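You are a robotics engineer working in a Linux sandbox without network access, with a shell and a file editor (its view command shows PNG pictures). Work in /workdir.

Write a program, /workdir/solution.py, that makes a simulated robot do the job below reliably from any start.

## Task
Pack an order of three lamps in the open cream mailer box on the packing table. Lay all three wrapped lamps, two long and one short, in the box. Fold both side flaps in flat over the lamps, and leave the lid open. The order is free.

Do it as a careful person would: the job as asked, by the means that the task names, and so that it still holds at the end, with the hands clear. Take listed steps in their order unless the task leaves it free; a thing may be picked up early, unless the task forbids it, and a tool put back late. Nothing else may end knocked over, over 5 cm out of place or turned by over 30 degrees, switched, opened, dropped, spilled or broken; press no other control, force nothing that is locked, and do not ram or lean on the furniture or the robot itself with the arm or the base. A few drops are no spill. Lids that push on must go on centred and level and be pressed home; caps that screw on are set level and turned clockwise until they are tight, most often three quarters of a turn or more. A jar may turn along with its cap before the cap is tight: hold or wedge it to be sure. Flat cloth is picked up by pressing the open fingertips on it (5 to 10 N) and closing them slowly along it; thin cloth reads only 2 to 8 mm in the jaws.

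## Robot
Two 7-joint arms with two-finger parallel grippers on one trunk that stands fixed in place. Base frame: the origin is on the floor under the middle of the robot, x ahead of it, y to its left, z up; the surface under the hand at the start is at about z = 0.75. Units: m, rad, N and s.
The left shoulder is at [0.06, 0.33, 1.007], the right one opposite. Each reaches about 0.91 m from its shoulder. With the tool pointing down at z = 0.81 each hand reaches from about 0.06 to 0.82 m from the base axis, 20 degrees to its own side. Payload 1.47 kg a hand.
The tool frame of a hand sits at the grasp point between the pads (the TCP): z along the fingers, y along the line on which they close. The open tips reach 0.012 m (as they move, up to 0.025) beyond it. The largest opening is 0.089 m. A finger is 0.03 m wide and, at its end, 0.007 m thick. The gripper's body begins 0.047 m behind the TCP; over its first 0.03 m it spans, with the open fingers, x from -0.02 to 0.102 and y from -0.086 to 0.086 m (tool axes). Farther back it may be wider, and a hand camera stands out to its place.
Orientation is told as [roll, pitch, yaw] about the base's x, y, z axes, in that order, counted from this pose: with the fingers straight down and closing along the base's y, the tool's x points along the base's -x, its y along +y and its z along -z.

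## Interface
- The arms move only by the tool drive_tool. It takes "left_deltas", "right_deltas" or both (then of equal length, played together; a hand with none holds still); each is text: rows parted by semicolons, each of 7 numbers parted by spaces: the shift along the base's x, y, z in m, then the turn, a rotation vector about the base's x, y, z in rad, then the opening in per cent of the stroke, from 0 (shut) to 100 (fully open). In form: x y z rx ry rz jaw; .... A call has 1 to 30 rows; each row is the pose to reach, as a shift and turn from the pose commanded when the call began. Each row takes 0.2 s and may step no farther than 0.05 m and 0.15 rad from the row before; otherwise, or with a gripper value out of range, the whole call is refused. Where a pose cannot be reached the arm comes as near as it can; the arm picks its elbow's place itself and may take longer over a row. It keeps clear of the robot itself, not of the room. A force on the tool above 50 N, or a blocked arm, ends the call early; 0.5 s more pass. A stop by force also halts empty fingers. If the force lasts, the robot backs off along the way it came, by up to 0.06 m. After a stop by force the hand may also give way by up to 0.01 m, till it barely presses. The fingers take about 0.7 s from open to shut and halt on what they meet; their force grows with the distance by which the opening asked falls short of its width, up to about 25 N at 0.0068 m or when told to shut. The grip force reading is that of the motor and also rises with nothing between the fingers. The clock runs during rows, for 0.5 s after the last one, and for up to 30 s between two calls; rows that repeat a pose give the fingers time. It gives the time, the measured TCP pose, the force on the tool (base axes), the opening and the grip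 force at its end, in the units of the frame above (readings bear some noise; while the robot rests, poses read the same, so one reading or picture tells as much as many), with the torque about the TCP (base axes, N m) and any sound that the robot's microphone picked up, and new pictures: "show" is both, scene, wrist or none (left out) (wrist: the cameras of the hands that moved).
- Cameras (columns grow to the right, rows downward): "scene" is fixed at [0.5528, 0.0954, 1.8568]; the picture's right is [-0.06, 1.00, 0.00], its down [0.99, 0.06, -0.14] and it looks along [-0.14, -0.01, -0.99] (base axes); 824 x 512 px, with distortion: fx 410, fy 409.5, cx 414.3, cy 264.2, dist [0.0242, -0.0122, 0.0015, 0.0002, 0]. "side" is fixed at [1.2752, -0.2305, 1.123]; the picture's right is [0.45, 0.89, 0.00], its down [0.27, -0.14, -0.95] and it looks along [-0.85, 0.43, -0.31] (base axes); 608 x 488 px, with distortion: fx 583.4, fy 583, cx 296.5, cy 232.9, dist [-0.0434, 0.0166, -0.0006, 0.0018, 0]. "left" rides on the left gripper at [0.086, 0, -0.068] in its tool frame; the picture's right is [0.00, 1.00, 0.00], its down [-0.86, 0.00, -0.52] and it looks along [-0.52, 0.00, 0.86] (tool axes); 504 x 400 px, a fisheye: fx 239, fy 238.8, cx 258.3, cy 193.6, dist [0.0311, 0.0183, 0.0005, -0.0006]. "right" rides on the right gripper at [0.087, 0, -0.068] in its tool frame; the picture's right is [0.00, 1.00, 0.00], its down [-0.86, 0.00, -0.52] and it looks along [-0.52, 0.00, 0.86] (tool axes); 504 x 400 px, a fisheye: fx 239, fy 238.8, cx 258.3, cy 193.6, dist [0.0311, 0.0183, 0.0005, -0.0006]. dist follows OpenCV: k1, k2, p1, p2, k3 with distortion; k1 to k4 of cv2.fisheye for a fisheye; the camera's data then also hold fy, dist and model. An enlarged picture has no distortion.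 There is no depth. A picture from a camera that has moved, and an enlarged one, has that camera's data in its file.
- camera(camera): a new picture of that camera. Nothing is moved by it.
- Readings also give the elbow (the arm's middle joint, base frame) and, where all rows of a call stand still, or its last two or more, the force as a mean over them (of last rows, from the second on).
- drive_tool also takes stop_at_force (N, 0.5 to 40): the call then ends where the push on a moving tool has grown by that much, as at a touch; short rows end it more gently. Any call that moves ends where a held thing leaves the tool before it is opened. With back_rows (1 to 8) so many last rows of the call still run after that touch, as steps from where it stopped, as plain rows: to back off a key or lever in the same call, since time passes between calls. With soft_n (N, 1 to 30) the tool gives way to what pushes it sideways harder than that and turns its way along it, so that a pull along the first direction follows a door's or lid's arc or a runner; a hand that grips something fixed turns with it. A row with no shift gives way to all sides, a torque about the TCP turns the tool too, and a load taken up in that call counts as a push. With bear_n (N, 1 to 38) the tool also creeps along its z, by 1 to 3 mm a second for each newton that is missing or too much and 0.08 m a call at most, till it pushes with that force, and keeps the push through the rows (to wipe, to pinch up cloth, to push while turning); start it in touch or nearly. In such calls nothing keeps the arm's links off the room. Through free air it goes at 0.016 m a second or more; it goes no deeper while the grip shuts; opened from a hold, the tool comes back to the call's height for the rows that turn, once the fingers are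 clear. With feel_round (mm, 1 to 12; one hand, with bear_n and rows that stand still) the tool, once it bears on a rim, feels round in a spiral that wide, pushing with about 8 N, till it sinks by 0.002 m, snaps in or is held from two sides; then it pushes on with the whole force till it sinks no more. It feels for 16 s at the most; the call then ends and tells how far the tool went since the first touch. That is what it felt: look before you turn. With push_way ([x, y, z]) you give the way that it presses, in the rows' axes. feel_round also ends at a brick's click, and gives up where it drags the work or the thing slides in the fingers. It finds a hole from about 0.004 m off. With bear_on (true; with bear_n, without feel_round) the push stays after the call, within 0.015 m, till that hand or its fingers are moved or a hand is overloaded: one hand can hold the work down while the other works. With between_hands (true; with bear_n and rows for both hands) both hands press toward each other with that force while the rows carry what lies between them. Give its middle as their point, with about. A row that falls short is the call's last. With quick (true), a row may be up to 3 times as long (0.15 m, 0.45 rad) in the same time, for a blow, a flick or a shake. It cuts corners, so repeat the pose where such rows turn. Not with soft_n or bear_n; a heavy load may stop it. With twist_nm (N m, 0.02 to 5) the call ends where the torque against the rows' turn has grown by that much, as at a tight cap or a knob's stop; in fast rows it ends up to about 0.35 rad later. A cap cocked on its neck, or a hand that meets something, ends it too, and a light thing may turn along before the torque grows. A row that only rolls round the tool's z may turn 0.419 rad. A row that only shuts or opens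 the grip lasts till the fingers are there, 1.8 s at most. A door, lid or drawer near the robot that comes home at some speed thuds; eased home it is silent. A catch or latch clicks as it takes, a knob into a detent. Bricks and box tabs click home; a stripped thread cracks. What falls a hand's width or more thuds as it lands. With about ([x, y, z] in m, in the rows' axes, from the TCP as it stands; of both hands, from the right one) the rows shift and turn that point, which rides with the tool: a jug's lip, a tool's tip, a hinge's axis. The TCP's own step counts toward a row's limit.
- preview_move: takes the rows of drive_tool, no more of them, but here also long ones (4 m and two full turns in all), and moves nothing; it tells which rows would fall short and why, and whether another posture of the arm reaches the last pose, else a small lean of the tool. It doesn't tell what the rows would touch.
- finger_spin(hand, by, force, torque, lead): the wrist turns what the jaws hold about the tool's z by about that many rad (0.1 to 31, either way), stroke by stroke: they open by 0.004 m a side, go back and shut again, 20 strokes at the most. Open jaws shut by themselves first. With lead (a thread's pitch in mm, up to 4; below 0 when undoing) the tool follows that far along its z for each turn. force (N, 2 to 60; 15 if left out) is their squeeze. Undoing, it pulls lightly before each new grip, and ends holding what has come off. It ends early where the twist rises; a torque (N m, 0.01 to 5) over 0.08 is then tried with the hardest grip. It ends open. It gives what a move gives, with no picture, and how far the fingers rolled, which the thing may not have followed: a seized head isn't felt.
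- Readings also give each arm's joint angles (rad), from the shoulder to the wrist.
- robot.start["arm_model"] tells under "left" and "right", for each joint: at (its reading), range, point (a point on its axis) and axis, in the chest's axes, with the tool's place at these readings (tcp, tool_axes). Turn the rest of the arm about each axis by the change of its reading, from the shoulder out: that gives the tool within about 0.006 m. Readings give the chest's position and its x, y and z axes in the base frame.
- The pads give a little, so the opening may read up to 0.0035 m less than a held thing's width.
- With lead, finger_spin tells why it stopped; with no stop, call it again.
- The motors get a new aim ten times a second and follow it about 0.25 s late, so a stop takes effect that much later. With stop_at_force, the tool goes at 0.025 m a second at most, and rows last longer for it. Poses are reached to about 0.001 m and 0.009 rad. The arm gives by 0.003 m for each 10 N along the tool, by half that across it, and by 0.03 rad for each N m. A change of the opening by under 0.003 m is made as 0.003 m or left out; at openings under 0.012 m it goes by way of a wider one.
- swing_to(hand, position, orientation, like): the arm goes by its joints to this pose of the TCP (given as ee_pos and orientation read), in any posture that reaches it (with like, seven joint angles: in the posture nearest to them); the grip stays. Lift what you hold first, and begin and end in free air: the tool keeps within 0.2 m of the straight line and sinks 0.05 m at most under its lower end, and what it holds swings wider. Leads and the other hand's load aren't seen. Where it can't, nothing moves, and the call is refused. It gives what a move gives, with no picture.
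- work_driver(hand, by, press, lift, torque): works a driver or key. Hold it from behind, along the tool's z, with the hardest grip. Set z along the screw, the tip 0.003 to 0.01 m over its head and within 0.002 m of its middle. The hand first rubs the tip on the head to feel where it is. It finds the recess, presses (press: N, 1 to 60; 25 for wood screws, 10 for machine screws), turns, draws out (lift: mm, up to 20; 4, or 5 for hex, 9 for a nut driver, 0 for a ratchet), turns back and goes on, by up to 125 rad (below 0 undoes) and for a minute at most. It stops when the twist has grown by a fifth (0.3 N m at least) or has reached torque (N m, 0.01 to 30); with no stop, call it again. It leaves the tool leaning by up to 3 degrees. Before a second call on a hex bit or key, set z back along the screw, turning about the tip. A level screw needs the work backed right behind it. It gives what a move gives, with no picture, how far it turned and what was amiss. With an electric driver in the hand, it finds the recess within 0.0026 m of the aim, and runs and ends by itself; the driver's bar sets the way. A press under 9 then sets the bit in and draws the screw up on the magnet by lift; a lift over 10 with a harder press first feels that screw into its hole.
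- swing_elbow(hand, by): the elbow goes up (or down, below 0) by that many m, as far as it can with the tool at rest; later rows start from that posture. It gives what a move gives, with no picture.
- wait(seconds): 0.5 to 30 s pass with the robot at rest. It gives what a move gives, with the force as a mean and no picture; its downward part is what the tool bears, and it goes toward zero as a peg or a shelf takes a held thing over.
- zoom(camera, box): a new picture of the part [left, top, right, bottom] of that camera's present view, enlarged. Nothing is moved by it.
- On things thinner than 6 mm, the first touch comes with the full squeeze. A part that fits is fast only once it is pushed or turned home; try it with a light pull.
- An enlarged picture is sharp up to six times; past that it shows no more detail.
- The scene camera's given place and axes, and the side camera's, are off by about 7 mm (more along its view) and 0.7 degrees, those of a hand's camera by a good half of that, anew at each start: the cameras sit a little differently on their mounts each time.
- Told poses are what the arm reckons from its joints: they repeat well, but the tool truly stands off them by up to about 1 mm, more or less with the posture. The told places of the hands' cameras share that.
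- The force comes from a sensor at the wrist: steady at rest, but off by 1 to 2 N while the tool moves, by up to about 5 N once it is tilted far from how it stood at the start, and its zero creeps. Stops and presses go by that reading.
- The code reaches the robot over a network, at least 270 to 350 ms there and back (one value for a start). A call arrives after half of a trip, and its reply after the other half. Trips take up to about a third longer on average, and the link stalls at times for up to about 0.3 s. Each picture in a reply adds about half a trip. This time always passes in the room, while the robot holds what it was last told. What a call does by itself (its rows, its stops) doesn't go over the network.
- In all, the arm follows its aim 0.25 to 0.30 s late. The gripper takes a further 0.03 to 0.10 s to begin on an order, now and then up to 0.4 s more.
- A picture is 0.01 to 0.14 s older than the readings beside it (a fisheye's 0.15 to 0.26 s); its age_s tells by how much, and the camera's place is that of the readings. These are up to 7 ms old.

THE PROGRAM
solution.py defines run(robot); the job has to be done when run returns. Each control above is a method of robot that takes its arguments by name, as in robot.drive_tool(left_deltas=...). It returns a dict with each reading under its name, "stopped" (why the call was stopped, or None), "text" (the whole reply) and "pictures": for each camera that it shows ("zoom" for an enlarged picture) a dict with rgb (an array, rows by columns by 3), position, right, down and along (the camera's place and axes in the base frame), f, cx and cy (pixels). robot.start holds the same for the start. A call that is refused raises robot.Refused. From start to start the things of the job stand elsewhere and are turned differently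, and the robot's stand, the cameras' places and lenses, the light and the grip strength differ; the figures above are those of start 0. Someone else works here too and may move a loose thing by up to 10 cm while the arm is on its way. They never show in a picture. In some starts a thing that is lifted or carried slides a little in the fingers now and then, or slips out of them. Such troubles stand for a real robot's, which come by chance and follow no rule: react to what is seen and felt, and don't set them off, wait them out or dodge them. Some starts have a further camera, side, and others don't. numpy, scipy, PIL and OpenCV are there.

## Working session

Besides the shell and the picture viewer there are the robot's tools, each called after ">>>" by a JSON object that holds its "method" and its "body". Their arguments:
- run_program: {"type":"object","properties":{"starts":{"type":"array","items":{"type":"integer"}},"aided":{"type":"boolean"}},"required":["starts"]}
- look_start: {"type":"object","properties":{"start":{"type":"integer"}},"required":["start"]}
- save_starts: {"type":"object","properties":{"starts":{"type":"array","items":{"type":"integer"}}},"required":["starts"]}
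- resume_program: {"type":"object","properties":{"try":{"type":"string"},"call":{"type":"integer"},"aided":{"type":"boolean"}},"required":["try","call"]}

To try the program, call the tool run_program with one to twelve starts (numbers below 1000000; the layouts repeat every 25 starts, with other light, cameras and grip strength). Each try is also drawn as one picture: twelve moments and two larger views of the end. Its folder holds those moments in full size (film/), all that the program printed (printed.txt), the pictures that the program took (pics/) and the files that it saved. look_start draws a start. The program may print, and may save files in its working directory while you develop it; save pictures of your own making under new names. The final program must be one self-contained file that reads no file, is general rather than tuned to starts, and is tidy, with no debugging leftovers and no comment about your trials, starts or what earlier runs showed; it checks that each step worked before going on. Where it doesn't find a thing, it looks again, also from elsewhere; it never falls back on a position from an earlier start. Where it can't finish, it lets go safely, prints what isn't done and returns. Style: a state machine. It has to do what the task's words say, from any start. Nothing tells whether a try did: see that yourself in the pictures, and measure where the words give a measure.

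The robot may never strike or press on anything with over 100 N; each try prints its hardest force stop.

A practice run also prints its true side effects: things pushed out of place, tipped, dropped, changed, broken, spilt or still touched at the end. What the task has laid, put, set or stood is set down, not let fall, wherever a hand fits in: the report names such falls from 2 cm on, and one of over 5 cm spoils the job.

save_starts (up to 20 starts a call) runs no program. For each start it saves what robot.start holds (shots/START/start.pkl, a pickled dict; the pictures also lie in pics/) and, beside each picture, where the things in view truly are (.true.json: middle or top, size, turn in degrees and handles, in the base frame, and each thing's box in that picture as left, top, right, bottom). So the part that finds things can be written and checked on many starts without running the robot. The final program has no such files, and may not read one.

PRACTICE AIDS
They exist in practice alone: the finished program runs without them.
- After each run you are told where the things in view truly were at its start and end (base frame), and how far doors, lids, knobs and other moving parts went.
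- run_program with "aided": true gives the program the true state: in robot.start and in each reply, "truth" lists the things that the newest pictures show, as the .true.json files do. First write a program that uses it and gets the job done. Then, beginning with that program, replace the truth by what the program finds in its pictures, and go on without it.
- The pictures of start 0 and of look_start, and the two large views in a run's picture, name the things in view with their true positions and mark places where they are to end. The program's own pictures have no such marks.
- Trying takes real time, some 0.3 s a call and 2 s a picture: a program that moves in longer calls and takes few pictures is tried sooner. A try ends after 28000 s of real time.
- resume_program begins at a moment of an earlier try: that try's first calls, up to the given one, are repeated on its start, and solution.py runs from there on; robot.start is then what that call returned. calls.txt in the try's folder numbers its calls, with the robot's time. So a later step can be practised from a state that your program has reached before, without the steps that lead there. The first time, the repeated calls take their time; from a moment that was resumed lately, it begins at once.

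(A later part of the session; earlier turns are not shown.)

```bash
cd /workdir && wc -l dev/src/*.py && cat dev/src/p1_base.py dev/src/p2_arm.py
```

```text
  127 dev/src/p1_base.py
  211 dev/src/p2_arm.py
  185 dev/src/p3_things.py
  383 dev/src/p4_vision.py
  289 dev/src/p5_plan.py
  359 dev/src/p6_job.py
 1554 total
"""Pack three wrapped lamps in the mailer box and fold its side flaps in.

The hand cameras find the box, the lamps and the bin.  A small planner tests
hand poses against the arms' reach and against a block model of the scene, and
a state machine (class Packer) carries the steps out and checks each of them.
Units are m, rad and N.
"""
import itertools
from contextlib import suppress
from dataclasses import dataclass, replace
from enum import Enum, auto
from functools import cached_property, partial

import cv2
import numpy as np
from scipy.spatial.transform import Rotation

TABLE = 0.75
TRAVEL = TABLE + 0.25           # TCP height from which a swing keeps a held lamp over flaps and bin
TOLD_ZERO = np.diag([-1.0, 1.0, -1.0])      # the tool's axes where its orientation reads zero
UP = np.array([0.0, 0.0, 1.0])
STROKE = 0.0889
DEG = np.pi / 180


# --------------------------------------------------------------------------- geometry

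def wrap(angle, period=2 * np.pi):
    return (angle + period / 2) % period - period / 2


def norm(vectors):
    return np.linalg.norm(vectors, axis=-1)


def unit(vectors):
    return vectors / np.maximum(norm(vectors), 1e-12)[..., None]


def dot(a, b):
    return np.sum(a * b, axis=-1)


def heading(angle):
    return np.stack([np.cos(angle), np.sin(angle), np.zeros_like(angle)], axis=-1)


def rotation(rotvec):
    return Rotation.from_rotvec(rotvec).as_matrix()


def turn_between(start, end):
    return Rotation.from_matrix(end @ start.T).as_rotvec()


def about(axis, angle):
    """Rotation (or a stack of them) about the x, y or z axis, given as 0, 1 or 2."""
    return rotation(np.multiply.outer(angle, np.eye(3)[axis]))


def tool_axes(yaw, pitch=0.0, roll=0.0):
    """Fingers down and the camera toward `yaw`; pitch raises the camera, roll tips the jaws."""
    return about(2, yaw) @ about(0, roll) @ about(1, -pitch) @ np.diag([1.0, -1.0, -1.0])


def at_height(points, z):
    raised = np.array(points, dtype=float)
    raised[..., 2] = z
    return raised


def combinations(*choices):
    """All combinations of the choices, as one flat array for each of them."""
    return [grid.ravel() for grid in np.meshgrid(*choices, indexing="ij")]


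@dataclass(frozen=True)
class Block:
    """An oriented cuboid; its axes are the columns of `axes`."""
    centre: np.ndarray
    axes: np.ndarray
    half: np.ndarray

    @staticmethod
    def spanning(x, y, z):
        spans = np.array([x, y, z], dtype=float)
        return Block(spans.mean(axis=1), np.eye(3), np.ptp(spans, axis=1) / 2)

    def placed(self, origin, axes):
        return Block(origin + axes @ self.centre, axes @ self.axes, self.half)

    def grown(self, by):
        return replace(self, half=self.half + by)

    def corners(self):
        signs = np.array(list(itertools.product((-1, 1), repeat=3)))
        return self.centre + (signs * self.half) @ self.axes.T


def clearance(parts, origins, frames, obstacles, enough=0.04):
    """Least gap (up to `enough`) between the obstacles and a body in each of its poses."""
    origins, frames = np.reshape(origins, (-1, 3)), np.reshape(frames, (-1, 3, 3))
    frames = np.broadcast_to(frames, (len(origins), 3, 3))
    least = np.full(len(origins), enough)
    halves = np.array([part.half for part in parts])
    own_axes = np.array([part.axes for part in parts])
    centres = origins[:, None] + np.einsum("nij,kj->nki", frames, [part.centre for part in parts])
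    for other in obstacles:
        offsets = (centres - other.centre) @ other.axes
        rough = norm(np.maximum(np.abs(offsets) - other.half, 0)) - norm(halves)
        pose, part = np.nonzero(rough < least[:, None])
        if len(pose):
            axes = other.axes.T @ frames[pose] @ own_axes[part]
            np.minimum.at(least, pose, separation(offsets[pose, part], axes, halves[part], other.half))
    return least


def separation(offsets, axes, halves, other_half):
    """Separating-axis gap between oriented blocks and an upright one at the origin."""
    own = axes.transpose(0, 2, 1)
    crossed = np.cross(own[:, :, None], np.eye(3)).reshape(-1, 9, 3)
    crossed[norm(crossed) < 1e-6] = UP
    lines = np.concatenate([np.broadcast_to(np.eye(3), own.shape), own, unit(crossed)], axis=1)
    extent = dot(np.abs(lines @ axes), halves[:, None]) + np.abs(lines) @ other_half
    return (np.abs(dot(lines, offsets[:, None])) - extent).max(axis=1)


# --------------------------------------------------------------------------- the robot

class Setback(Exception):
    """A step did not go as planned; the state machine backs off and looks again."""


def tip_reach(opening):
    """How far the fingertips stand beyond the TCP; they ride on a swinging link."""
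    return np.sqrt(0.055 ** 2 - (opening / 2 - 0.009) ** 2) - 0.030


def finger_blocks(opening):
    inner, tip = opening / 2, tip_reach(opening)
    elbow = np.interp(opening, [0, 0.044, 0.071, STROKE], [0.052, 0.072, 0.082, 0.086])
    shapes = [(0.016, inner, inner + 0.007, tip - 0.043, tip),
              (0.009, inner, inner + 0.0135, tip - 0.043, tip - 0.009),
              (0.014, inner + 0.003, inner + 0.022, tip - 0.052, tip - 0.043),
              (0.014, inner + 0.003, inner + 0.034, tip - 0.062, tip - 0.051),
              (0.007, inner + 0.020, elbow, -0.085, tip - 0.060)]
    return [Block.spanning((-x, x), (side * y0, side * y1), (z0, z1))
            for x, y0, y1, z0, z1 in shapes for side in (1, -1)]


PALM = Block.spanning((-0.023, 0.023), (-0.053, 0.053), (-0.080, -0.047))
BEHIND_PALM = [Block.spanning((-0.057, 0.038), (-0.053, 0.053), (-0.160, -0.080)),     # housing
               Block.spanning((0.075, 0.111), (-0.013, 0.013), (-0.103, -0.064)),      # camera
               Block.spanning((0.036, 0.085), (-0.006, 0.006), (-0.130, -0.088)),      # its stalk
               Block.spanning((-0.045, 0.045), (-0.045, 0.045), (-0.280, -0.160))]     # flange
WRIST = Block(np.zeros(3), np.eye(3), np.full(3, 0.05))


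def hand_blocks(opening):
    """The hand in its tool frame."""
    return finger_blocks(opening) + [PALM] + BEHIND_PALM


class Arm:
    """One arm: what it can reach, and its moves, each checked against the readings."""

    STRETCH_MARGIN = 0.012
    GATE, HOVER = 2, -1             # places in way_up

    def __init__(self, robot, name):
        self.robot, self.name = robot, name
        self.side = 1 if name == "left" else -1
        model = robot.start["arm_model"][name]
        joints = np.array(model["point"])
        self.shoulder = joints[1] + robot.start["chest position"]
        self.yaw_sense = model["axis"][0][2]
        self.upper, self.fore = norm(joints[3] - joints[1]), norm(joints[4] - joints[3])
        self.crook = np.arccos(abs(unit(joints[4] - joints[3]) @ model["axis"][4]))
        to_tcp = np.array(model["tool_axes"]) @ (model["tcp"] - joints[4])
        self.hand_length, self.hand_offset = to_tcp[2], norm(to_tcp[:2])
        self.reply = robot.start
        self.point, self.axes = self.measured()
        self.jaw = self.width
        self.load = None                # the lamp in the jaws, in the tool frame

    @property
    def width(self):
        return self.reply[self.name + "_grip_width"]

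    @property
    def squeeze(self):
        return self.reply[self.name + "_finger_force"]

    def measured(self):
        turned = Rotation.from_euler("xyz", self.reply[self.name + "_orientation"]).as_matrix()
        return np.array(self.reply[self.name + "_ee_pos"]), turned @ TOLD_ZERO

    def bearing(self, points):
        away = points - self.shoulder
        return np.arctan2(away[..., 1], away[..., 0])

    def posture(self, points, frames):
        """For the elbow-up posture: whether each pose is well in reach, and the wrist's place."""
        def off_axis(vectors):
            return vectors - dot(vectors, along)[..., None] * along

        along = frames[..., 2]
        flange = points - self.shoulder - self.hand_length * along
        outward = ahead = unit(off_axis(flange * [1, 1, 0]))
        for _ in range(5):
            wrist = flange - self.hand_offset * outward
            span, radius, level = norm(wrist), norm(wrist[..., :2]), unit(wrist * [1, 1, 0])
            cosine = (span ** 2 + self.fore ** 2 - self.upper ** 2) / (2 * span * self.fore)
            slope = np.arctan2(wrist[..., 2], radius) - np.arccos(np.clip(cosine, -1, 1)) - self.crook
            forearm = level * np.cos(slope)[..., None] + UP * np.sin(slope)[..., None]
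            bend = dot(forearm, ahead)
            outward = unit(outward + unit(off_axis(forearm) + np.maximum(0.2 - bend, 0)[..., None] * ahead))
        sideways = np.abs(np.cross(level, along)[..., 2])
        reached = ((span < self.upper + self.fore - self.STRETCH_MARGIN) & (radius > 0.15)
                   & (bend > np.minimum(2 * sideways - 0.3, 0.1))       # a straight wrist cannot lean sideways
                   & (dot(frames[..., 0], outward) > np.cos(2.7)))      # the last joint stays off its stops
        return reached, wrist + self.shoulder

    def reaches(self, points, frames):
        return self.posture(points, frames)[0]

    def drive(self, poses, **options):
        """Play the poses as rows.  Returns False if a touch stopped the hand."""
        for first in range(0, len(poses), 30):
            batch = poses[first:first + 30]
            jaw = np.clip(100 * self.jaw / STROKE, 0, 100)
            rows = [[*(point - self.point), *turn_between(self.axes, axes), jaw] for point, axes in batch]
            text = "; ".join(" ".join(f"{value:.5f}" for value in row) for row in rows)
            self.reply = self.robot.drive_tool(**{self.name + "_deltas": text}, **options)
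            if not self.arrived(*batch[-1]):
                if self.reply["stopped"] and "stop_at_force" in options:
                    return False
                raise Setback(self.reply["stopped"] or f"the {self.name} hand fell short")
        return True

    def arrived(self, point, axes):
        """Update the pose that the next rows count from, and tell whether the aim was met."""
        self.point, self.axes = self.measured()
        miss, twist = point - self.point, turn_between(self.axes, axes)
        if self.reply["stopped"] or norm(miss) > 0.006 or norm(twist) > 0.04:
            return False
        self.point, self.axes = self.point + 0.75 * miss, rotation(0.75 * twist) @ self.axes
        return True

    def line(self, points, axes=None, step=0.04, **options):
        """Go straight through the points, turning to `axes` on the way to the first."""
        poses, last, last_axes = [], self.point, self.axes
        axes = self.axes if axes is None else axes
        for point in np.reshape(points, (-1, 3)):
            twist = turn_between(last_axes, axes)
            count = int(max(norm(point - last) / step, norm(twist) / 0.12)) + 1
            poses += [(last + share * (point - last), rotation(share * twist) @ last_axes)
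                      for share in np.arange(1, count + 1) / count]
            last, last_axes = point, axes
        return self.drive(poses, **options)

    def feel(self, points, force=3.0, step=0.005):
        """Creep along a line.  Returns True if something was touched."""
        return not self.line(points, step=step, stop_at_force=force)

    def creep(self, points, force=3.0):
        """Creep along a line on which nothing should push back."""
        if self.feel(points, force):
            raise Setback(f"the {self.name} hand met something on its way")

    def touch_down(self, point):
        """Go down until the hand or its load rests on what should be at that height."""
        self.creep(point + 0.008 * UP)
        if not self.feel(point - 0.015 * UP, step=0.0015):
            raise Setback(f"the {self.name} hand felt nothing under it")

    def way_up(self, points):
        """From each point to travel height: straight up at first, then in a little if the arm is stretched."""
        radius = norm((points - self.shoulder)[..., :2])
        inward = -np.clip(0.4 * (radius - 0.55), 0, 0.06)[..., None] * heading(self.bearing(points))
        gate = at_height(points, np.minimum(points[..., 2] + 0.09, TRAVEL - 0.02))
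        hover = at_height(points + inward, TRAVEL)
        return np.stack([*np.linspace(points, gate, 4)[1:], *np.linspace(gate, hover, 4)[1:]], axis=-2)

    def rise(self):
        if self.point[2] < TRAVEL - 0.02:
            self.line(self.way_up(self.point), step=0.025)

    def swing(self, point, axes):
        """Go by the joints to the elbow-up posture for that pose; rows alone let the elbow wander."""
        bearing = self.bearing(point)
        spin = wrap(bearing - np.arctan2(axes[1, 0] + axes[0, 1], axes[0, 0] - axes[1, 1]))
        stretch = norm(self.posture(point, axes)[1] - self.shoulder) - 0.35
        like = [self.yaw_sense * bearing, 3.5 * stretch - 0.2, 0, 2 - 4 * stretch, 0, 1.2, self.yaw_sense * spin]
        orientation = Rotation.from_matrix(axes @ TOLD_ZERO).as_euler("xyz")
        self.reply = self.robot.swing_to(hand=self.name, position=point.tolist(), orientation=orientation.tolist(),
                                         like=[float(angle) for angle in like])
        if not self.arrived(point, axes):
            raise Setback(self.reply["stopped"] or f"the {self.name} hand fell short")

    def travel(self, point, axes):
        """Cross the table above everything on it, in two swings if it is far round."""
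        self.rise()
        start, end = self.bearing(self.point), self.bearing(point)
        if abs(end - start) > 80 * DEG:
            halfway = (start + end) / 2
            self.swing(at_height(self.shoulder + 0.45 * heading(halfway), TRAVEL + 0.04), tool_axes(halfway))
        self.swing(point, axes)

    def park(self):
        """Go out of the other arm's way."""
        bearing = self.side * 35 * DEG
        point = at_height(self.shoulder + 0.38 * heading(bearing), TABLE + 0.38)
        if norm(point - self.point) > 0.02:
            self.travel(point, tool_axes(bearing))

    def set_jaw(self, opening):
        self.jaw = opening
        self.drive([(self.point, self.axes)])

    def grip(self, width, force=13.0):
        """Close step by step to a gentle squeeze: a full one can break a lamp."""
        stiffness = 2600.0
        for opening in np.arange(width + 0.004, 0.022, -0.004):
            self.set_jaw(opening)
            if self.squeeze > 2 and self.width > opening + 0.001:
                if self.squeeze < force - 2:
                    wanted = opening - (force - self.squeeze) / stiffness
                    if opening - wanted < 0.0032:       # the jaws make no smaller step
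                        self.set_jaw(opening + 0.0032)
                    self.set_jaw(wanted)
                break
        return self.holding()

    def holding(self):
        return self.width > max(0.025, self.jaw + 0.0006) and self.squeeze > 1
```

```bash
cd /workdir && cat dev/src/p3_things.py
```

```text
# --------------------------------------------------------------------------- the things

INNER_X, INNER_Y, WALL, RIM, FLOOR = 0.097, 0.088, 0.003, 0.060, 0.003
HINGE_X, HINGE_Z, FLAP_LENGTH, FLAP_HALF = 0.100, 0.058, 0.075, 0.084
SLOT_FROM, SLOT_TO, SLOT_HALF = 0.042, 0.054, 0.043
LID_LENGTH, LID_HALF, TUCK_LENGTH, TUCK_HALF, TUCK_FOLD = 0.177, 0.100, 0.030, 0.095, 68 * DEG
SIDES = (1, -1)
NOTHING, CREAM, KRAFT = 0, 1, 2
LAMP_HEIGHT = 0.042


@dataclass(frozen=True)
class Kind:
    name: str
    length: float
    width: float


KINDS = (Kind("thick long lamp", 0.158, 0.050), Kind("thin long lamp", 0.171, 0.039),
         Kind("short lamp", 0.134, 0.042))


@dataclass(frozen=True, eq=False)
class Lamp:
    """A wrapped lamp; the first of its axes runs along it."""
    kind: Kind
    centre: np.ndarray
    axes: np.ndarray
    traced: tuple = None        # while held: its outline as the camera saw it when gripped, in its own frame

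    @property
    def yaw(self):
        return np.arctan2(self.axes[1, 0], self.axes[0, 0])

    @property
    def half(self):
        return np.array([self.kind.length, self.kind.width, LAMP_HEIGHT]) / 2

    def placed(self, origin, axes):
        return replace(self, centre=origin + axes @ self.centre, axes=axes @ self.axes)

    def seen_from(self, origin, axes):
        return self.placed(-origin @ axes, axes.T)

    def adjusted(self, by):
        """The lamp shifted along and turned about its own axes."""
        return replace(self, centre=self.centre + self.axes @ by[:3], axes=self.axes @ rotation(by[3:]))

    def blocks(self):
        """Two crossed blocks stand in for the rounded section."""
        return [Block(self.centre, self.axes, self.half - cut) for cut in ([0, 0, 0.007], [0, 0.007, 0])]

    def spine(self, count=2, share=1.0):
        """Points along the axis, from end to end."""
        return self.centre + np.outer(np.linspace(-share, share, count) * self.half[0], self.axes[:, 0])

    def silhouette(self, eye):
        """Points round the lamp's outline as seen from `eye`, and the outward directions there."""
        if self.traced:
            return self.centre + self.traced[0] @ self.axes.T, self.traced[1] @ self.axes.T
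        circle = heading(np.arange(20) * 18 * DEG)[:, [2, 0, 1]]
        section = np.sign(circle) * np.abs(circle) ** np.where(circle[:, 2:] > 0, 1.0, 0.5) * self.half
        end = np.concatenate([section + [self.half[0] - 0.02, 0, 0],       # the wrap is pinched flat at its ends
                              section * [1, 0.75, 0.26] + [self.half[0] - 0.0015, 0, -0.005]])
        skin = self.centre + np.concatenate([end, end * [-1, 1, 1]]) @ self.axes.T
        ahead = unit(self.centre - eye)
        across = unit(np.cross(ahead, self.axes[:, 0]))
        flat = (skin - eye) @ np.c_[across, np.cross(ahead, across)] / ((skin - eye) @ ahead)[:, None]
        order = cv2.convexHull(np.float32(flat), returnPoints=False).ravel()
        loop = skin[[*order, order[0]]]
        run = np.r_[0, np.cumsum(norm(np.diff(loop, axis=0)))]
        points = np.transpose([np.interp(np.arange(0, run[-1], 0.005), run, column) for column in loop.T])
        normals = unit(np.cross(np.roll(points, 1, axis=0) - np.roll(points, -1, axis=0), points - eye))
        return points, normals * np.sign(dot(normals, points - self.centre))[:, None]


def sheet(hinge, across, outward, half, length, start=0.0):
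    """A card that runs `outward` from the middle of its hinge; across x outward is its cream side."""
    across, outward = np.array(across, dtype=float), np.array(outward, dtype=float)
    return Block(hinge + outward * (start + length) / 2, np.c_[across, outward, np.cross(across, outward)],
                 np.array([half, (length - start) / 2, 0.0]))


@dataclass(frozen=True)
class Box:
    """The mailer box.  In its own frame the flaps are at +x and -x and the lid is at +y."""
    x: float
    y: float
    yaw: float
    flaps: tuple = (110 * DEG, 110 * DEG)       # in the order of SIDES; 0 is folded flat
    lid: float = 181 * DEG

    @property
    def origin(self):
        return np.array([self.x, self.y, TABLE])

    @property
    def axes(self):
        return about(2, self.yaw)

    def to_world(self, points):
        return np.asarray(points) @ self.axes.T + self.origin

    def to_own(self, points):
        return (points - self.origin) @ self.axes

    def adjusted(self, by):
        """The box with its pose changed, and its flaps and lid as well if `by` is that long."""
        x, y, yaw, *flaps, lid = np.pad(by, (0, 6 - len(by))) + [self.x, self.y, self.yaw, *self.flaps, self.lid]
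        return Box(x, y, yaw, tuple(flaps), lid)

    def shift_from(self, other):
        return np.array([self.x - other.x, self.y - other.y, wrap(self.yaw - other.yaw)])

    def flap(self, side):
        return self.flaps[SIDES.index(side)]

    def with_flap(self, side, angle):
        return replace(self, flaps=tuple(angle if s == side else self.flap(s) for s in SIDES))

    def surrounds(self, point):
        return bool(np.all(np.abs(self.to_own(point)[..., :2]) < [INNER_X + WALL, INNER_Y + WALL]))

    def flap_sheet(self, side, half=FLAP_HALF, length=FLAP_LENGTH, start=0.0):
        outward = [-side * np.cos(self.flap(side)), 0, np.sin(self.flap(side))]
        card = sheet(np.array([side * HINGE_X, 0, HINGE_Z]), [0, -side, 0], outward, half, length, start)
        return replace(card, centre=card.centre + 0.001 * card.axes[:, 2]).placed(self.origin, self.axes)

    def tray_sheets(self):
        cards = [sheet(np.array([0, -INNER_Y, FLOOR]), [1, 0, 0], [0, 1, 0], INNER_X, 2 * INNER_Y)]
        for side in SIDES:
            cards.append(sheet(np.array([side * INNER_X, 0, 0]), [0, -side, 0], UP, INNER_Y, HINGE_Z))
            cards.append(sheet(np.array([0, side * INNER_Y, 0]), [side, 0, 0], UP, INNER_X, RIM))
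        return [card.placed(self.origin, self.axes) for card in cards]

    def lid_sheets(self):
        hinge = np.array([0, INNER_Y + WALL, RIM + 0.002])
        lid, tuck = (np.array([0, -np.cos(a), np.sin(a)]) for a in (self.lid, self.lid - TUCK_FOLD))
        cards = [sheet(hinge, [1, 0, 0], lid, LID_HALF, LID_LENGTH, -WALL),
                 sheet(hinge + LID_LENGTH * lid, [1, 0, 0], tuck, TUCK_HALF, TUCK_LENGTH)]
        return [card.placed(self.origin, self.axes) for card in cards]

    def sheets(self, flaps=SIDES):
        return self.tray_sheets() + self.lid_sheets() + [self.flap_sheet(side) for side in flaps]

    def slots(self):
        return [self.flap_sheet(side, SLOT_HALF, SLOT_TO, SLOT_FROM) for side in SIDES]

    def blocks(self, flaps=SIDES):
        """Walls, lid and the given flaps, with their thickness."""
        return [Block(card.centre - WALL / 2 * card.axes[:, 2], card.axes, card.half + [0, 0, WALL / 2])
                for card in self.sheets(flaps)[1:]]

    def trace(self, eye, rays):
        """What each ray meets first (NOTHING, CREAM or KRAFT), and how far away."""
        def meet(card):
            start, way = (eye - card.centre) @ card.axes, rays @ card.axes
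            distance = -start[2] / np.where(np.abs(way[:, 2]) < 1e-9, 1e-9, way[:, 2])
            spot = start[:2] + distance[:, None] * way[:, :2]
            return np.where((distance > 0) & np.all(np.abs(spot) < card.half[:2], axis=1), distance, np.inf)

        cards = self.sheets()
        distances = np.array([meet(card) for card in cards])
        distances[-2:][np.isfinite([meet(slot) for slot in self.slots()])] = np.inf
        faces = np.array([CREAM if (eye - card.centre) @ card.axes[:, 2] > 0 else KRAFT for card in cards])
        nearest = distances.min(axis=0)
        return np.where(np.isfinite(nearest), faces[distances.argmin(axis=0)], NOTHING), nearest

    def hides(self, eye, points):
        sight = np.reshape(points - eye, (-1, 3))
        return (self.trace(eye, unit(sight))[1] < norm(sight) - 0.006).reshape(points.shape[:-1])

    def outline(self):
        """Points along the edges of all cards, and the edges' directions."""
        points, directions = [], []
        for card in self.sheets()[1:] + self.slots():
            for run, over in ((0, 1), (1, 0)):
                count = int(card.half[run] / 0.004)
                along = np.outer(np.linspace(-1, 1, count + 2)[1:-1] * card.half[run], card.axes[:, run])
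                for side in SIDES:
                    points.append(card.centre + along + side * card.half[over] * card.axes[:, over])
                    directions.append(np.tile(card.axes[:, run], (count, 1)))
        return np.concatenate(points), np.concatenate(directions)
```

```bash
cd /workdir && cat dev/src/p4_vision.py
```

```text
# --------------------------------------------------------------------------- seeing

# Hues are log(blue / red), counted from that of the box's cream inside.
WOOD_HUE, PALE_FROM, LAMP_FROM, LAMP_HUE, BLUE_FROM = -0.48, -0.19, 0.055, 0.12, 0.45
MOUNT_SPREAD = np.array([0.004] * 3 + [0.007] * 3 + [0.7])
# How freely a fit may shift a lamp along, and turn it about, its own axes.
LYING = np.array([0.02, 0.02, 1e-5, 1e-5, 1e-5, 0.2])
ANYHOW = np.array([0.02, 0.02, 0.02, 1e-5, 0.2, 0.2])
IN_JAWS = np.array([0.02, 0.001, 0.003, 1e-5, 0.1, 0.02])
BIN_HEIGHT, CLUTTER_HEIGHT = 0.135, 0.05


class Camera:
    """A hand camera and what has been learnt about it: its colour cast and how it is mounted."""

    def __init__(self, picture):
        self.focal = np.array([picture["f"], picture["fy"]])
        self.middle = np.array([picture["cx"], picture["cy"]])
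        self.lens = np.polynomial.Polynomial([0, 1, *itertools.chain(*((0, k) for k in picture["dist"]))])
        self.mount = np.zeros(7)        # shift, turn, and how many pixels pale areas bloom
        self.cream = None
        rows, columns = picture["rgb"].shape[:2]
        plane = (np.dstack(np.meshgrid(np.arange(columns), np.arange(rows))) - self.middle) / self.focal
        angles = np.linspace(0, 1.5, 600)
        angle = np.interp(norm(plane), self.lens(angles), angles)
        self.rays = np.dstack([unit(plane) * np.sin(angle)[..., None], np.cos(angle)])
        self.lit = angle < 1.05

    def pixels(self, local):
        angle = np.minimum(np.arctan2(norm(local[..., :2]), local[..., 2]), 1.5)
        return self.middle + self.focal * unit(local[..., :2]) * self.lens(angle)[..., None]


def square(size):
    return np.ones((size, size), np.uint8)


class View:
    """One picture from a hand camera, as a map of hues."""

    def __init__(self, camera, picture, tool, opening):
        self.camera = camera
        self.told_eye = np.array(picture["position"])
        self.told_axes = np.c_[picture["right"], picture["down"], picture["along"]]
        rgb = cv2.GaussianBlur(picture["rgb"].astype(np.float32), (0, 0), 0.9)
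        self.raw_hue = np.log((rgb[..., 2] + 1) / (rgb[..., 0] + 1))
        self.clear = np.float32(camera.lit)
        doubt = 0.002 if camera.mount.any() else 0.007
        palm = [Block.spanning((-0.023, 0.023), (y, y + 0.0265), (-0.12, -0.047))
                for y in np.arange(-2, 2) * 0.0265]
        for block in finger_blocks(opening) + palm:
            self.cover(block.grown(doubt).placed(*tool).corners())
        if camera.cream is None:
            camera.cream = np.median(self.raw_hue[self.clear > 0]) - WOOD_HUE

    @property
    def eye(self):
        return self.told_eye + self.told_axes @ self.camera.mount[:3]

    @property
    def axes(self):
        return self.told_axes @ rotation(self.camera.mount[3:6])

    @property
    def hue(self):
        return np.float32(self.raw_hue - self.camera.cream)

    @property
    def pale(self):
        """From 0 to 1: how surely each pixel is cream or wrap, and neither wood, kraft nor blue."""
        return np.clip(0.5 + np.minimum(self.hue - PALE_FROM, BLUE_FROM - self.hue) / 0.3, 0, 1)

    @cached_property
    def wrapped(self):
        """From 0 to 1: how surely each pixel is wrap.  Edges lie halfway to the background's hue."""
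        hue = self.hue
        core = cv2.morphologyEx(np.uint8((hue > LAMP_FROM) & (hue < 0.3)), cv2.MORPH_OPEN, square(3))
        background = np.minimum(cv2.erode(hue, square(7)), 0)
        share = np.clip((hue - background) / (LAMP_HUE - background), 0, 1)
        return np.float32(share * cv2.dilate(core, square(7)) * (hue < BLUE_FROM))

    def project(self, points):
        return self.camera.pixels((points - self.eye) @ self.axes)

    def cover(self, points):
        """Leave out the part of the picture that a thing spanning these points hides."""
        cv2.fillConvexPoly(self.clear, cv2.convexHull(np.int32(self.project(points).round())), 0)

    def sample(self, image, points):
        """The image at a two-dimensional array of points, and which of them are in clear view."""
        pixels = np.float32(self.project(points))
        if not pixels.size:
            return np.zeros(points.shape[:2]), np.zeros(points.shape[:2], bool)
        return (cv2.remap(np.float32(image), pixels, None, cv2.INTER_LINEAR),
                cv2.remap(self.clear, pixels, None, cv2.INTER_LINEAR) > 0.99)

    def edges(self, image, points, strides, count):
        """Where the image falls through 0.5 within `count` strides of each point (NaN: nowhere)."""
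        steps = np.arange(-count - 2, count + 3)
        level, clear = self.sample(image, points[:, None] + steps[:, None] * strides[:, None])
        inner, outer = level[:, 1:-2], level[:, 2:-1]
        falls = ((level[:, :-3] > 0.5) & (inner > 0.5) & (outer <= 0.5) & (level[:, 3:] <= 0.5)
                 & clear[:, :-3] & clear[:, 3:])
        places = np.where(falls, steps[1:-2] + (inner - 0.5) / np.maximum(inner - outer, 1e-6), np.inf)
        nearest = places[np.arange(len(points)), np.abs(places).argmin(axis=1)]
        return np.where(np.isfinite(nearest), nearest, np.nan)

    def expect(self, box):
        """For every third pixel: whether the box's cream should show there."""
        rays = self.camera.rays[::3, ::3]
        faces = box.trace(self.eye, rays.reshape(-1, 3) @ self.axes.T)[0].reshape(rays.shape[:2])
        return (faces == CREAM) & (self.clear[::3, ::3] > 0)

    def shows(self, box):
        return self.expect(box).sum() > 500


class Chart:
    """A grid over the table, on which views are laid together as seen from above."""

    def __init__(self, cell):
        self.cell = cell
        x, y = np.meshgrid(np.arange(0.08, 1.22, cell), np.arange(-0.68, 0.72, cell), indexing="ij")
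        self.points = np.dstack([x, y, np.full_like(x, TABLE)])

    def window(self, reach):
        """Offsets from the middle cell of a square kernel."""
        steps = np.arange(-int(reach / self.cell), int(reach / self.cell) + 1) * self.cell
        return np.dstack(np.meshgrid(steps, steps, [0.0], indexing="ij"))

    def vote(self, views, test, height, box=None):
        """From -1 to 1: how the views that see each cell answer `test`; 0 where none sees it."""
        points, total, voters = self.points + height * UP, 0, 0
        for view in views:
            answer, seen = view.sample(test(view), points)
            if box:
                seen[seen] = ~box.hides(view.eye, points[seen])
            total, voters = total + (2 * answer - 1) * seen, voters + seen
        return total / np.maximum(voters, 1)

    def under(self, blocks, margin):
        covered = np.zeros(self.points.shape[:2], np.uint8)
        for block in blocks:
            cells = (block.grown(margin).corners() - self.points[0, 0])[:, 1::-1] / self.cell
            cv2.fillConvexPoly(covered, cv2.convexHull(np.int32(cells.round())), 1)
        return covered > 0

    def blocks(self, mask, height):
        """A block of that height round each sizeable patch of the mask, the largest first."""
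        count, labels, stats, _ = cv2.connectedComponentsWithStats(np.uint8(mask))
        found = []
        for label in sorted(range(1, count), key=lambda i: -stats[i, cv2.CC_STAT_AREA]):
            if stats[label, cv2.CC_STAT_AREA] * self.cell ** 2 > 0.003:
                middle, size, angle = cv2.minAreaRect(np.float32(self.points[labels == label][:, :2]))
                found.append(Block(np.array([*middle, TABLE + height / 2]), about(2, angle * DEG),
                                   np.array([*np.add(size, self.cell), height]) / 2))
        return found


def correlate(image, kernel):
    return cv2.filter2D(np.float32(image), -1, np.float32(kernel), borderType=cv2.BORDER_CONSTANT)


def robust_step(slopes, errors, outlier, so_far, spread):
    """One Gauss-Newton step that discounts large errors and keeps the total change within `spread`."""
    slopes, errors = np.concatenate(slopes), np.concatenate(errors)
    slopes, errors = slopes[np.isfinite(errors)], errors[np.isfinite(errors)]
    step = np.zeros(len(spread))
    for _ in range(6):
        weights = 0.3 / (1 + ((errors - slopes @ step) / outlier) ** 2)
        step = np.linalg.solve(slopes.T @ (weights[:, None] * slopes) + np.diag(spread ** -2.0),
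                               slopes.T @ (weights * errors) - so_far / spread ** 2)
    return step


def cream_outline(view, box):
    """Which points of the box's outline border its cream in this view, and a pixel's outward stride."""
    points, directions = box.outline()
    sight = points - view.eye
    pixel = unit(np.cross(directions, sight)) * norm(sight)[:, None] / view.camera.focal[0]
    cream = [box.trace(view.eye, sight + shift * pixel)[0] == CREAM for shift in (-3, -0.1, 0.1, 3)]
    index = np.flatnonzero((cream[0] == cream[1]) & (cream[1] != cream[2]) & (cream[2] == cream[3]))
    return index, np.where(cream[1], 1, -1)[index, None] * pixel[index]


def fit_box(views, box, searches=(12, 6, 3, 3), hinges=0.01, calibrate=False):
    """Fit the box to its outline in the views; with `calibrate`, the cameras' mounts as well."""
    cameras = list(dict.fromkeys(view.camera for view in views)) if calibrate else []
    spread = np.concatenate([[0.02, 0.02, 0.15, hinges, hinges, hinges / 2]] + [MOUNT_SPREAD] * len(cameras))
    changed, small = np.zeros(6), 1e-5
    for search in searches:
        points = box.outline()[0]
        motions = np.array([box.adjusted(step).outline()[0] - points for step in small * np.eye(6)]) / small
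        slopes, errors = [], []
        for view in views:
            index, strides = cream_outline(view, box)
            gauge = strides / dot(strides, strides)[:, None]
            mounting = np.c_[-gauge @ view.axes, np.cross(gauge, points[index] - view.eye) @ view.axes,
                             np.ones(len(index))]
            slopes.append(np.hstack([dot(motions[:, index], gauge).T,
                                     *(mounting * (camera is view.camera) for camera in cameras)]))
            errors.append(view.edges(view.pale, points[index], strides, search) - view.camera.mount[6])
        so_far = np.concatenate([changed] + [camera.mount for camera in cameras])
        step = robust_step(slopes, errors, 0.2 * search, so_far, spread)
        box, changed = box.adjusted(step[:6]), changed + step[:6]
        for camera, change in zip(cameras, step[6:].reshape(-1, 7)):
            camera.mount = camera.mount + change
    return box


def box_match(views, box):
    """From 0 to 1: how well the pale areas in and round the box match the model."""
    both = either = 0
    for view in views:
        expected, pale = view.expect(box), view.pale[::3, ::3] > 0.5
        near = (view.clear[::3, ::3] > 0) & (cv2.dilate(np.uint8(expected), square(9)) > 0)
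        both += np.sum(pale & expected)
        either += np.sum(near & (expected | (pale & (view.hue[::3, ::3] < LAMP_FROM))))
    return both / max(either, 200)


def find_box(views, like):
    """Search the whole table for a box with the flaps and lid of `like`."""
    chart = Chart(0.01)
    votes = chart.vote(views, lambda view: (view.hue > PALE_FROM) & (view.hue < 0.3), RIM)
    window, high = chart.window(0.32), (TABLE + 10) * UP
    rays = (window + (TABLE + RIM) * UP - high).reshape(-1, 3)
    peaks = []
    for yaw in np.arange(0, 360, 7.5) * DEG:
        shape = np.uint8(replace(like, x=0.0, y=0.0, yaw=yaw).trace(high, rays)[0] == CREAM)
        shape = shape.reshape(window.shape[:2])
        score = correlate(votes, 1.7 * shape - 0.7 * cv2.dilate(shape, square(7)))
        x, y, _ = chart.points.reshape(-1, 3)[score.argmax()]
        peaks.append((score.max(), replace(like, x=x, y=y, yaw=yaw)))
    guesses = []
    for _, box in sorted(peaks, key=lambda peak: -peak[0]):
        if len(guesses) < 4 and all(abs(wrap(box.yaw - other.yaw)) > 20 * DEG for other in guesses):
            guesses.append(box)
    return max((fit_box(views, box, (24, 16, 10, 6, 3)) for box in guesses), key=partial(box_match, views))


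def read_flaps(views, box):
    """The box with its flaps at whatever angles suit the views best."""
    for side in SIDES:
        angles = [box.flap(side), *np.arange(0, 141, 20) * DEG]
        box = max((box.with_flap(side, angle) for angle in angles), key=partial(box_match, views))
    return box


def learn_cream(views, box):
    """Set each camera's hue scale by the box's inside."""
    for camera in {view.camera for view in views}:
        hues = np.concatenate([view.raw_hue[::3, ::3][view.expect(box)] for view in views if view.camera is camera])
        if len(hues) > 300:
            camera.cream = np.percentile(hues, 60)


def lamp_edges(view, lamp, box, search):
    """The lamp's outline as far as it is in view: points, normals, and how far out its edge shows."""
    points, normals = lamp.silhouette(view.eye)
    beside = points + 0.003 * normals
    blue, seen = view.sample(view.hue > BLUE_FROM, beside[None])
    shown = seen[0] & (blue[0] < 0.1) & ~box.hides(view.eye, beside) & ~box.hides(view.eye, points)
    points, normals = points[shown], normals[shown]
    return points, normals, 0.001 * view.edges(view.wrapped, points, 0.001 * normals, int(search / 0.001))


def trace_lamp(view, lamp, box):
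    """The lamp with its own lumpy outline, by which a small slide in the jaws shows."""
    points, normals, misses = lamp_edges(view, lamp, box, 0.008)
    found = np.isfinite(misses)
    points = (points + misses[:, None] * normals - lamp.centre)[found]
    return replace(lamp, traced=(points @ lamp.axes, normals[found] @ lamp.axes) if found.sum() > 20 else None)


def in_good_view(view, lamp, box):
    shown = len(lamp_edges(view, lamp, box, 0.001)[0]) / len(lamp.silhouette(view.eye)[0])
    return shown > 0.5 and unit(view.eye - lamp.centre)[2] > 0.65


def fit_lamp(views, lamp, box, spread=LYING, searches=(0.024, 0.012, 0.006, 0.006)):
    changed, noise = np.zeros(6), 0.0015
    for search in searches:
        slopes, errors = [], []
        for view in views:
            points, normals, misses = lamp_edges(view, lamp, box, search)
            slopes.append(np.c_[normals @ lamp.axes, np.cross(points - lamp.centre, normals) @ lamp.axes] / noise)
            errors.append(misses / noise)
        step = robust_step(slopes, errors, 0.5 * search / noise, changed, spread)
        lamp, changed = lamp.adjusted(step), changed + step
    return lamp


def lamp_match(views, lamp, box):
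    """From 0 to 1: how much of the lamp's outline shows where it should."""
    _, normals, misses = map(np.concatenate, zip(*(lamp_edges(view, lamp, box, 0.008) for view in views)))
    weights = 1 + 2 * np.abs(normals @ lamp.axes[:, 0])         # the ends tell the kinds apart
    return np.nansum(weights * np.exp(-(misses / 0.0045) ** 2)) / max(weights.sum(), 60)


def lamp_gone(views, lamp, box):
    """Whether the views plainly show something else where the lamp should be."""
    points, answers = lamp.spine(15, 0.85), []
    for view in views:
        wrapped, seen = view.sample(np.maximum(view.wrapped, view.hue > 0.3), points[None])
        answers.extend(wrapped[0][seen[0] & ~box.hides(view.eye, points)] > 0.5)
    return len(answers) >= 8 and np.mean(answers) < 0.7


def laid_flat(lamp, box):
    resting = TABLE + LAMP_HEIGHT / 2 + FLOOR * box.surrounds(lamp.centre)
    return Lamp(lamp.kind, at_height(lamp.centre, resting), about(2, lamp.yaw))


def settle(views, lamp, box):
    """Fit a lamp freely; if it then lies about flat on the table or in the box, make that exact."""
    lamp = fit_lamp(views, fit_lamp(views, lamp, box, LYING, (0.03, 0.02)), box, ANYHOW, (0.016, 0.010, 0.006))
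    flat = laid_flat(lamp, box)
    if lamp.spine()[:, 2].max() < flat.centre[2] + 0.016:
        return fit_lamp(views, flat, box, LYING, (0.010, 0.006))
    return lamp


def lamp_spots(views, box, chart, allowed, height):
    """The likeliest places and headings for lamps whose axes lie at that height."""
    votes = chart.vote(views, lambda view: view.wrapped, height, box)
    yaws, scores = np.arange(0, 180, 7.5) * DEG, []
    for yaw in yaws:
        along, across, _ = np.abs(chart.window(0.09) @ about(2, yaw)).transpose(2, 0, 1)
        body, flanks = (along < 0.07) & (across < 0.016), (along < 0.07) & (abs(across - 0.04) < 0.008)
        scores.append(correlate(votes, body / body.sum()) - correlate(votes > 0, 0.5 * flanks / flanks.sum()))
    best, which = np.max(scores, axis=0) * allowed, np.argmax(scores, axis=0)
    spots = []
    while len(spots) < 5 and best.max() > 0.25:
        cell = np.unravel_index(best.argmax(), best.shape)
        spots.append((chart.points[cell] + height * UP, about(2, yaws[which[cell]])))
        best[chart.under([Block(*spots[-1], np.array([0.11, 0.028, 0.01]))], 0)] = 0
    return spots


def find_lamps(views, kinds, box, table, fixtures):
    """Search the table and the box for the lamps of these kinds; returns those that were found."""
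    chart = Chart(0.005)
    allowed = chart.under([table], 0) & ~chart.under(fixtures, 0)
    options, found = {kind: [(0.0, None)] for kind in kinds}, []
    for height in (LAMP_HEIGHT / 2, 1.5 * LAMP_HEIGHT):
        if len(found) == len(kinds):
            break
        for spot, kind in itertools.product(lamp_spots(views, box, chart, allowed, height), kinds):
            lamp = settle(views, Lamp(kind, *spot), box)
            match = lamp_match(views, lamp, box) - 0.15 * (lamp.centre[2] > TABLE + LAMP_HEIGHT / 2 + 2 * FLOOR)
            if match > (0.25 if box.surrounds(lamp.centre) else 0.45) and not lamp_gone(views, lamp, box):
                options[kind].append((match, lamp))
        for choice in sorted(itertools.product(*options.values()), key=lambda c: -sum(match for match, _ in c)):
            found = [lamp for _, lamp in choice if lamp]
            if all(norm(a.spine(9, 0.7)[:, None] - b.spine(9, 0.7)).min() > 0.025
                   for a, b in itertools.combinations(found, 2)):
                break
    return {lamp.kind: lamp for lamp in found}


def find_table(views, box):
    chart = Chart(0.01)
    wood = chart.vote(views, lambda view: view.hue < PALE_FROM, 0.0, box) > 0.3
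    wood = cv2.morphologyEx(np.uint8(wood | chart.under(box.sheets(), 0.02)), cv2.MORPH_OPEN, square(5))
    return chart.blocks(wood, 0.0)[0]


def find_bin(views):
    chart = Chart(0.005)
    blue = chart.vote(views, lambda view: view.hue > 0.2, BIN_HEIGHT - 0.005) > 0.6
    strong = chart.vote(views, lambda view: view.hue > BLUE_FROM + 0.2, BIN_HEIGHT - 0.005) > 0
    return chart.blocks(cv2.morphologyEx(np.uint8(blue & strong), cv2.MORPH_CLOSE, square(25)), BIN_HEIGHT)[:1]


def find_clutter(views, box, table, known):
    """Blocks round whatever else stands on the table."""
    chart = Chart(0.01)
    other = chart.vote(views, lambda view: view.hue > PALE_FROM, 0.01, box) > 0.9
    other &= chart.under([replace(table, half=table.half - [0.06, 0.03, 0])], 0) & ~chart.under(known, 0.04)
    return chart.blocks(cv2.morphologyEx(np.uint8(other), cv2.MORPH_OPEN, square(5)), CLUTTER_HEIGHT)
```

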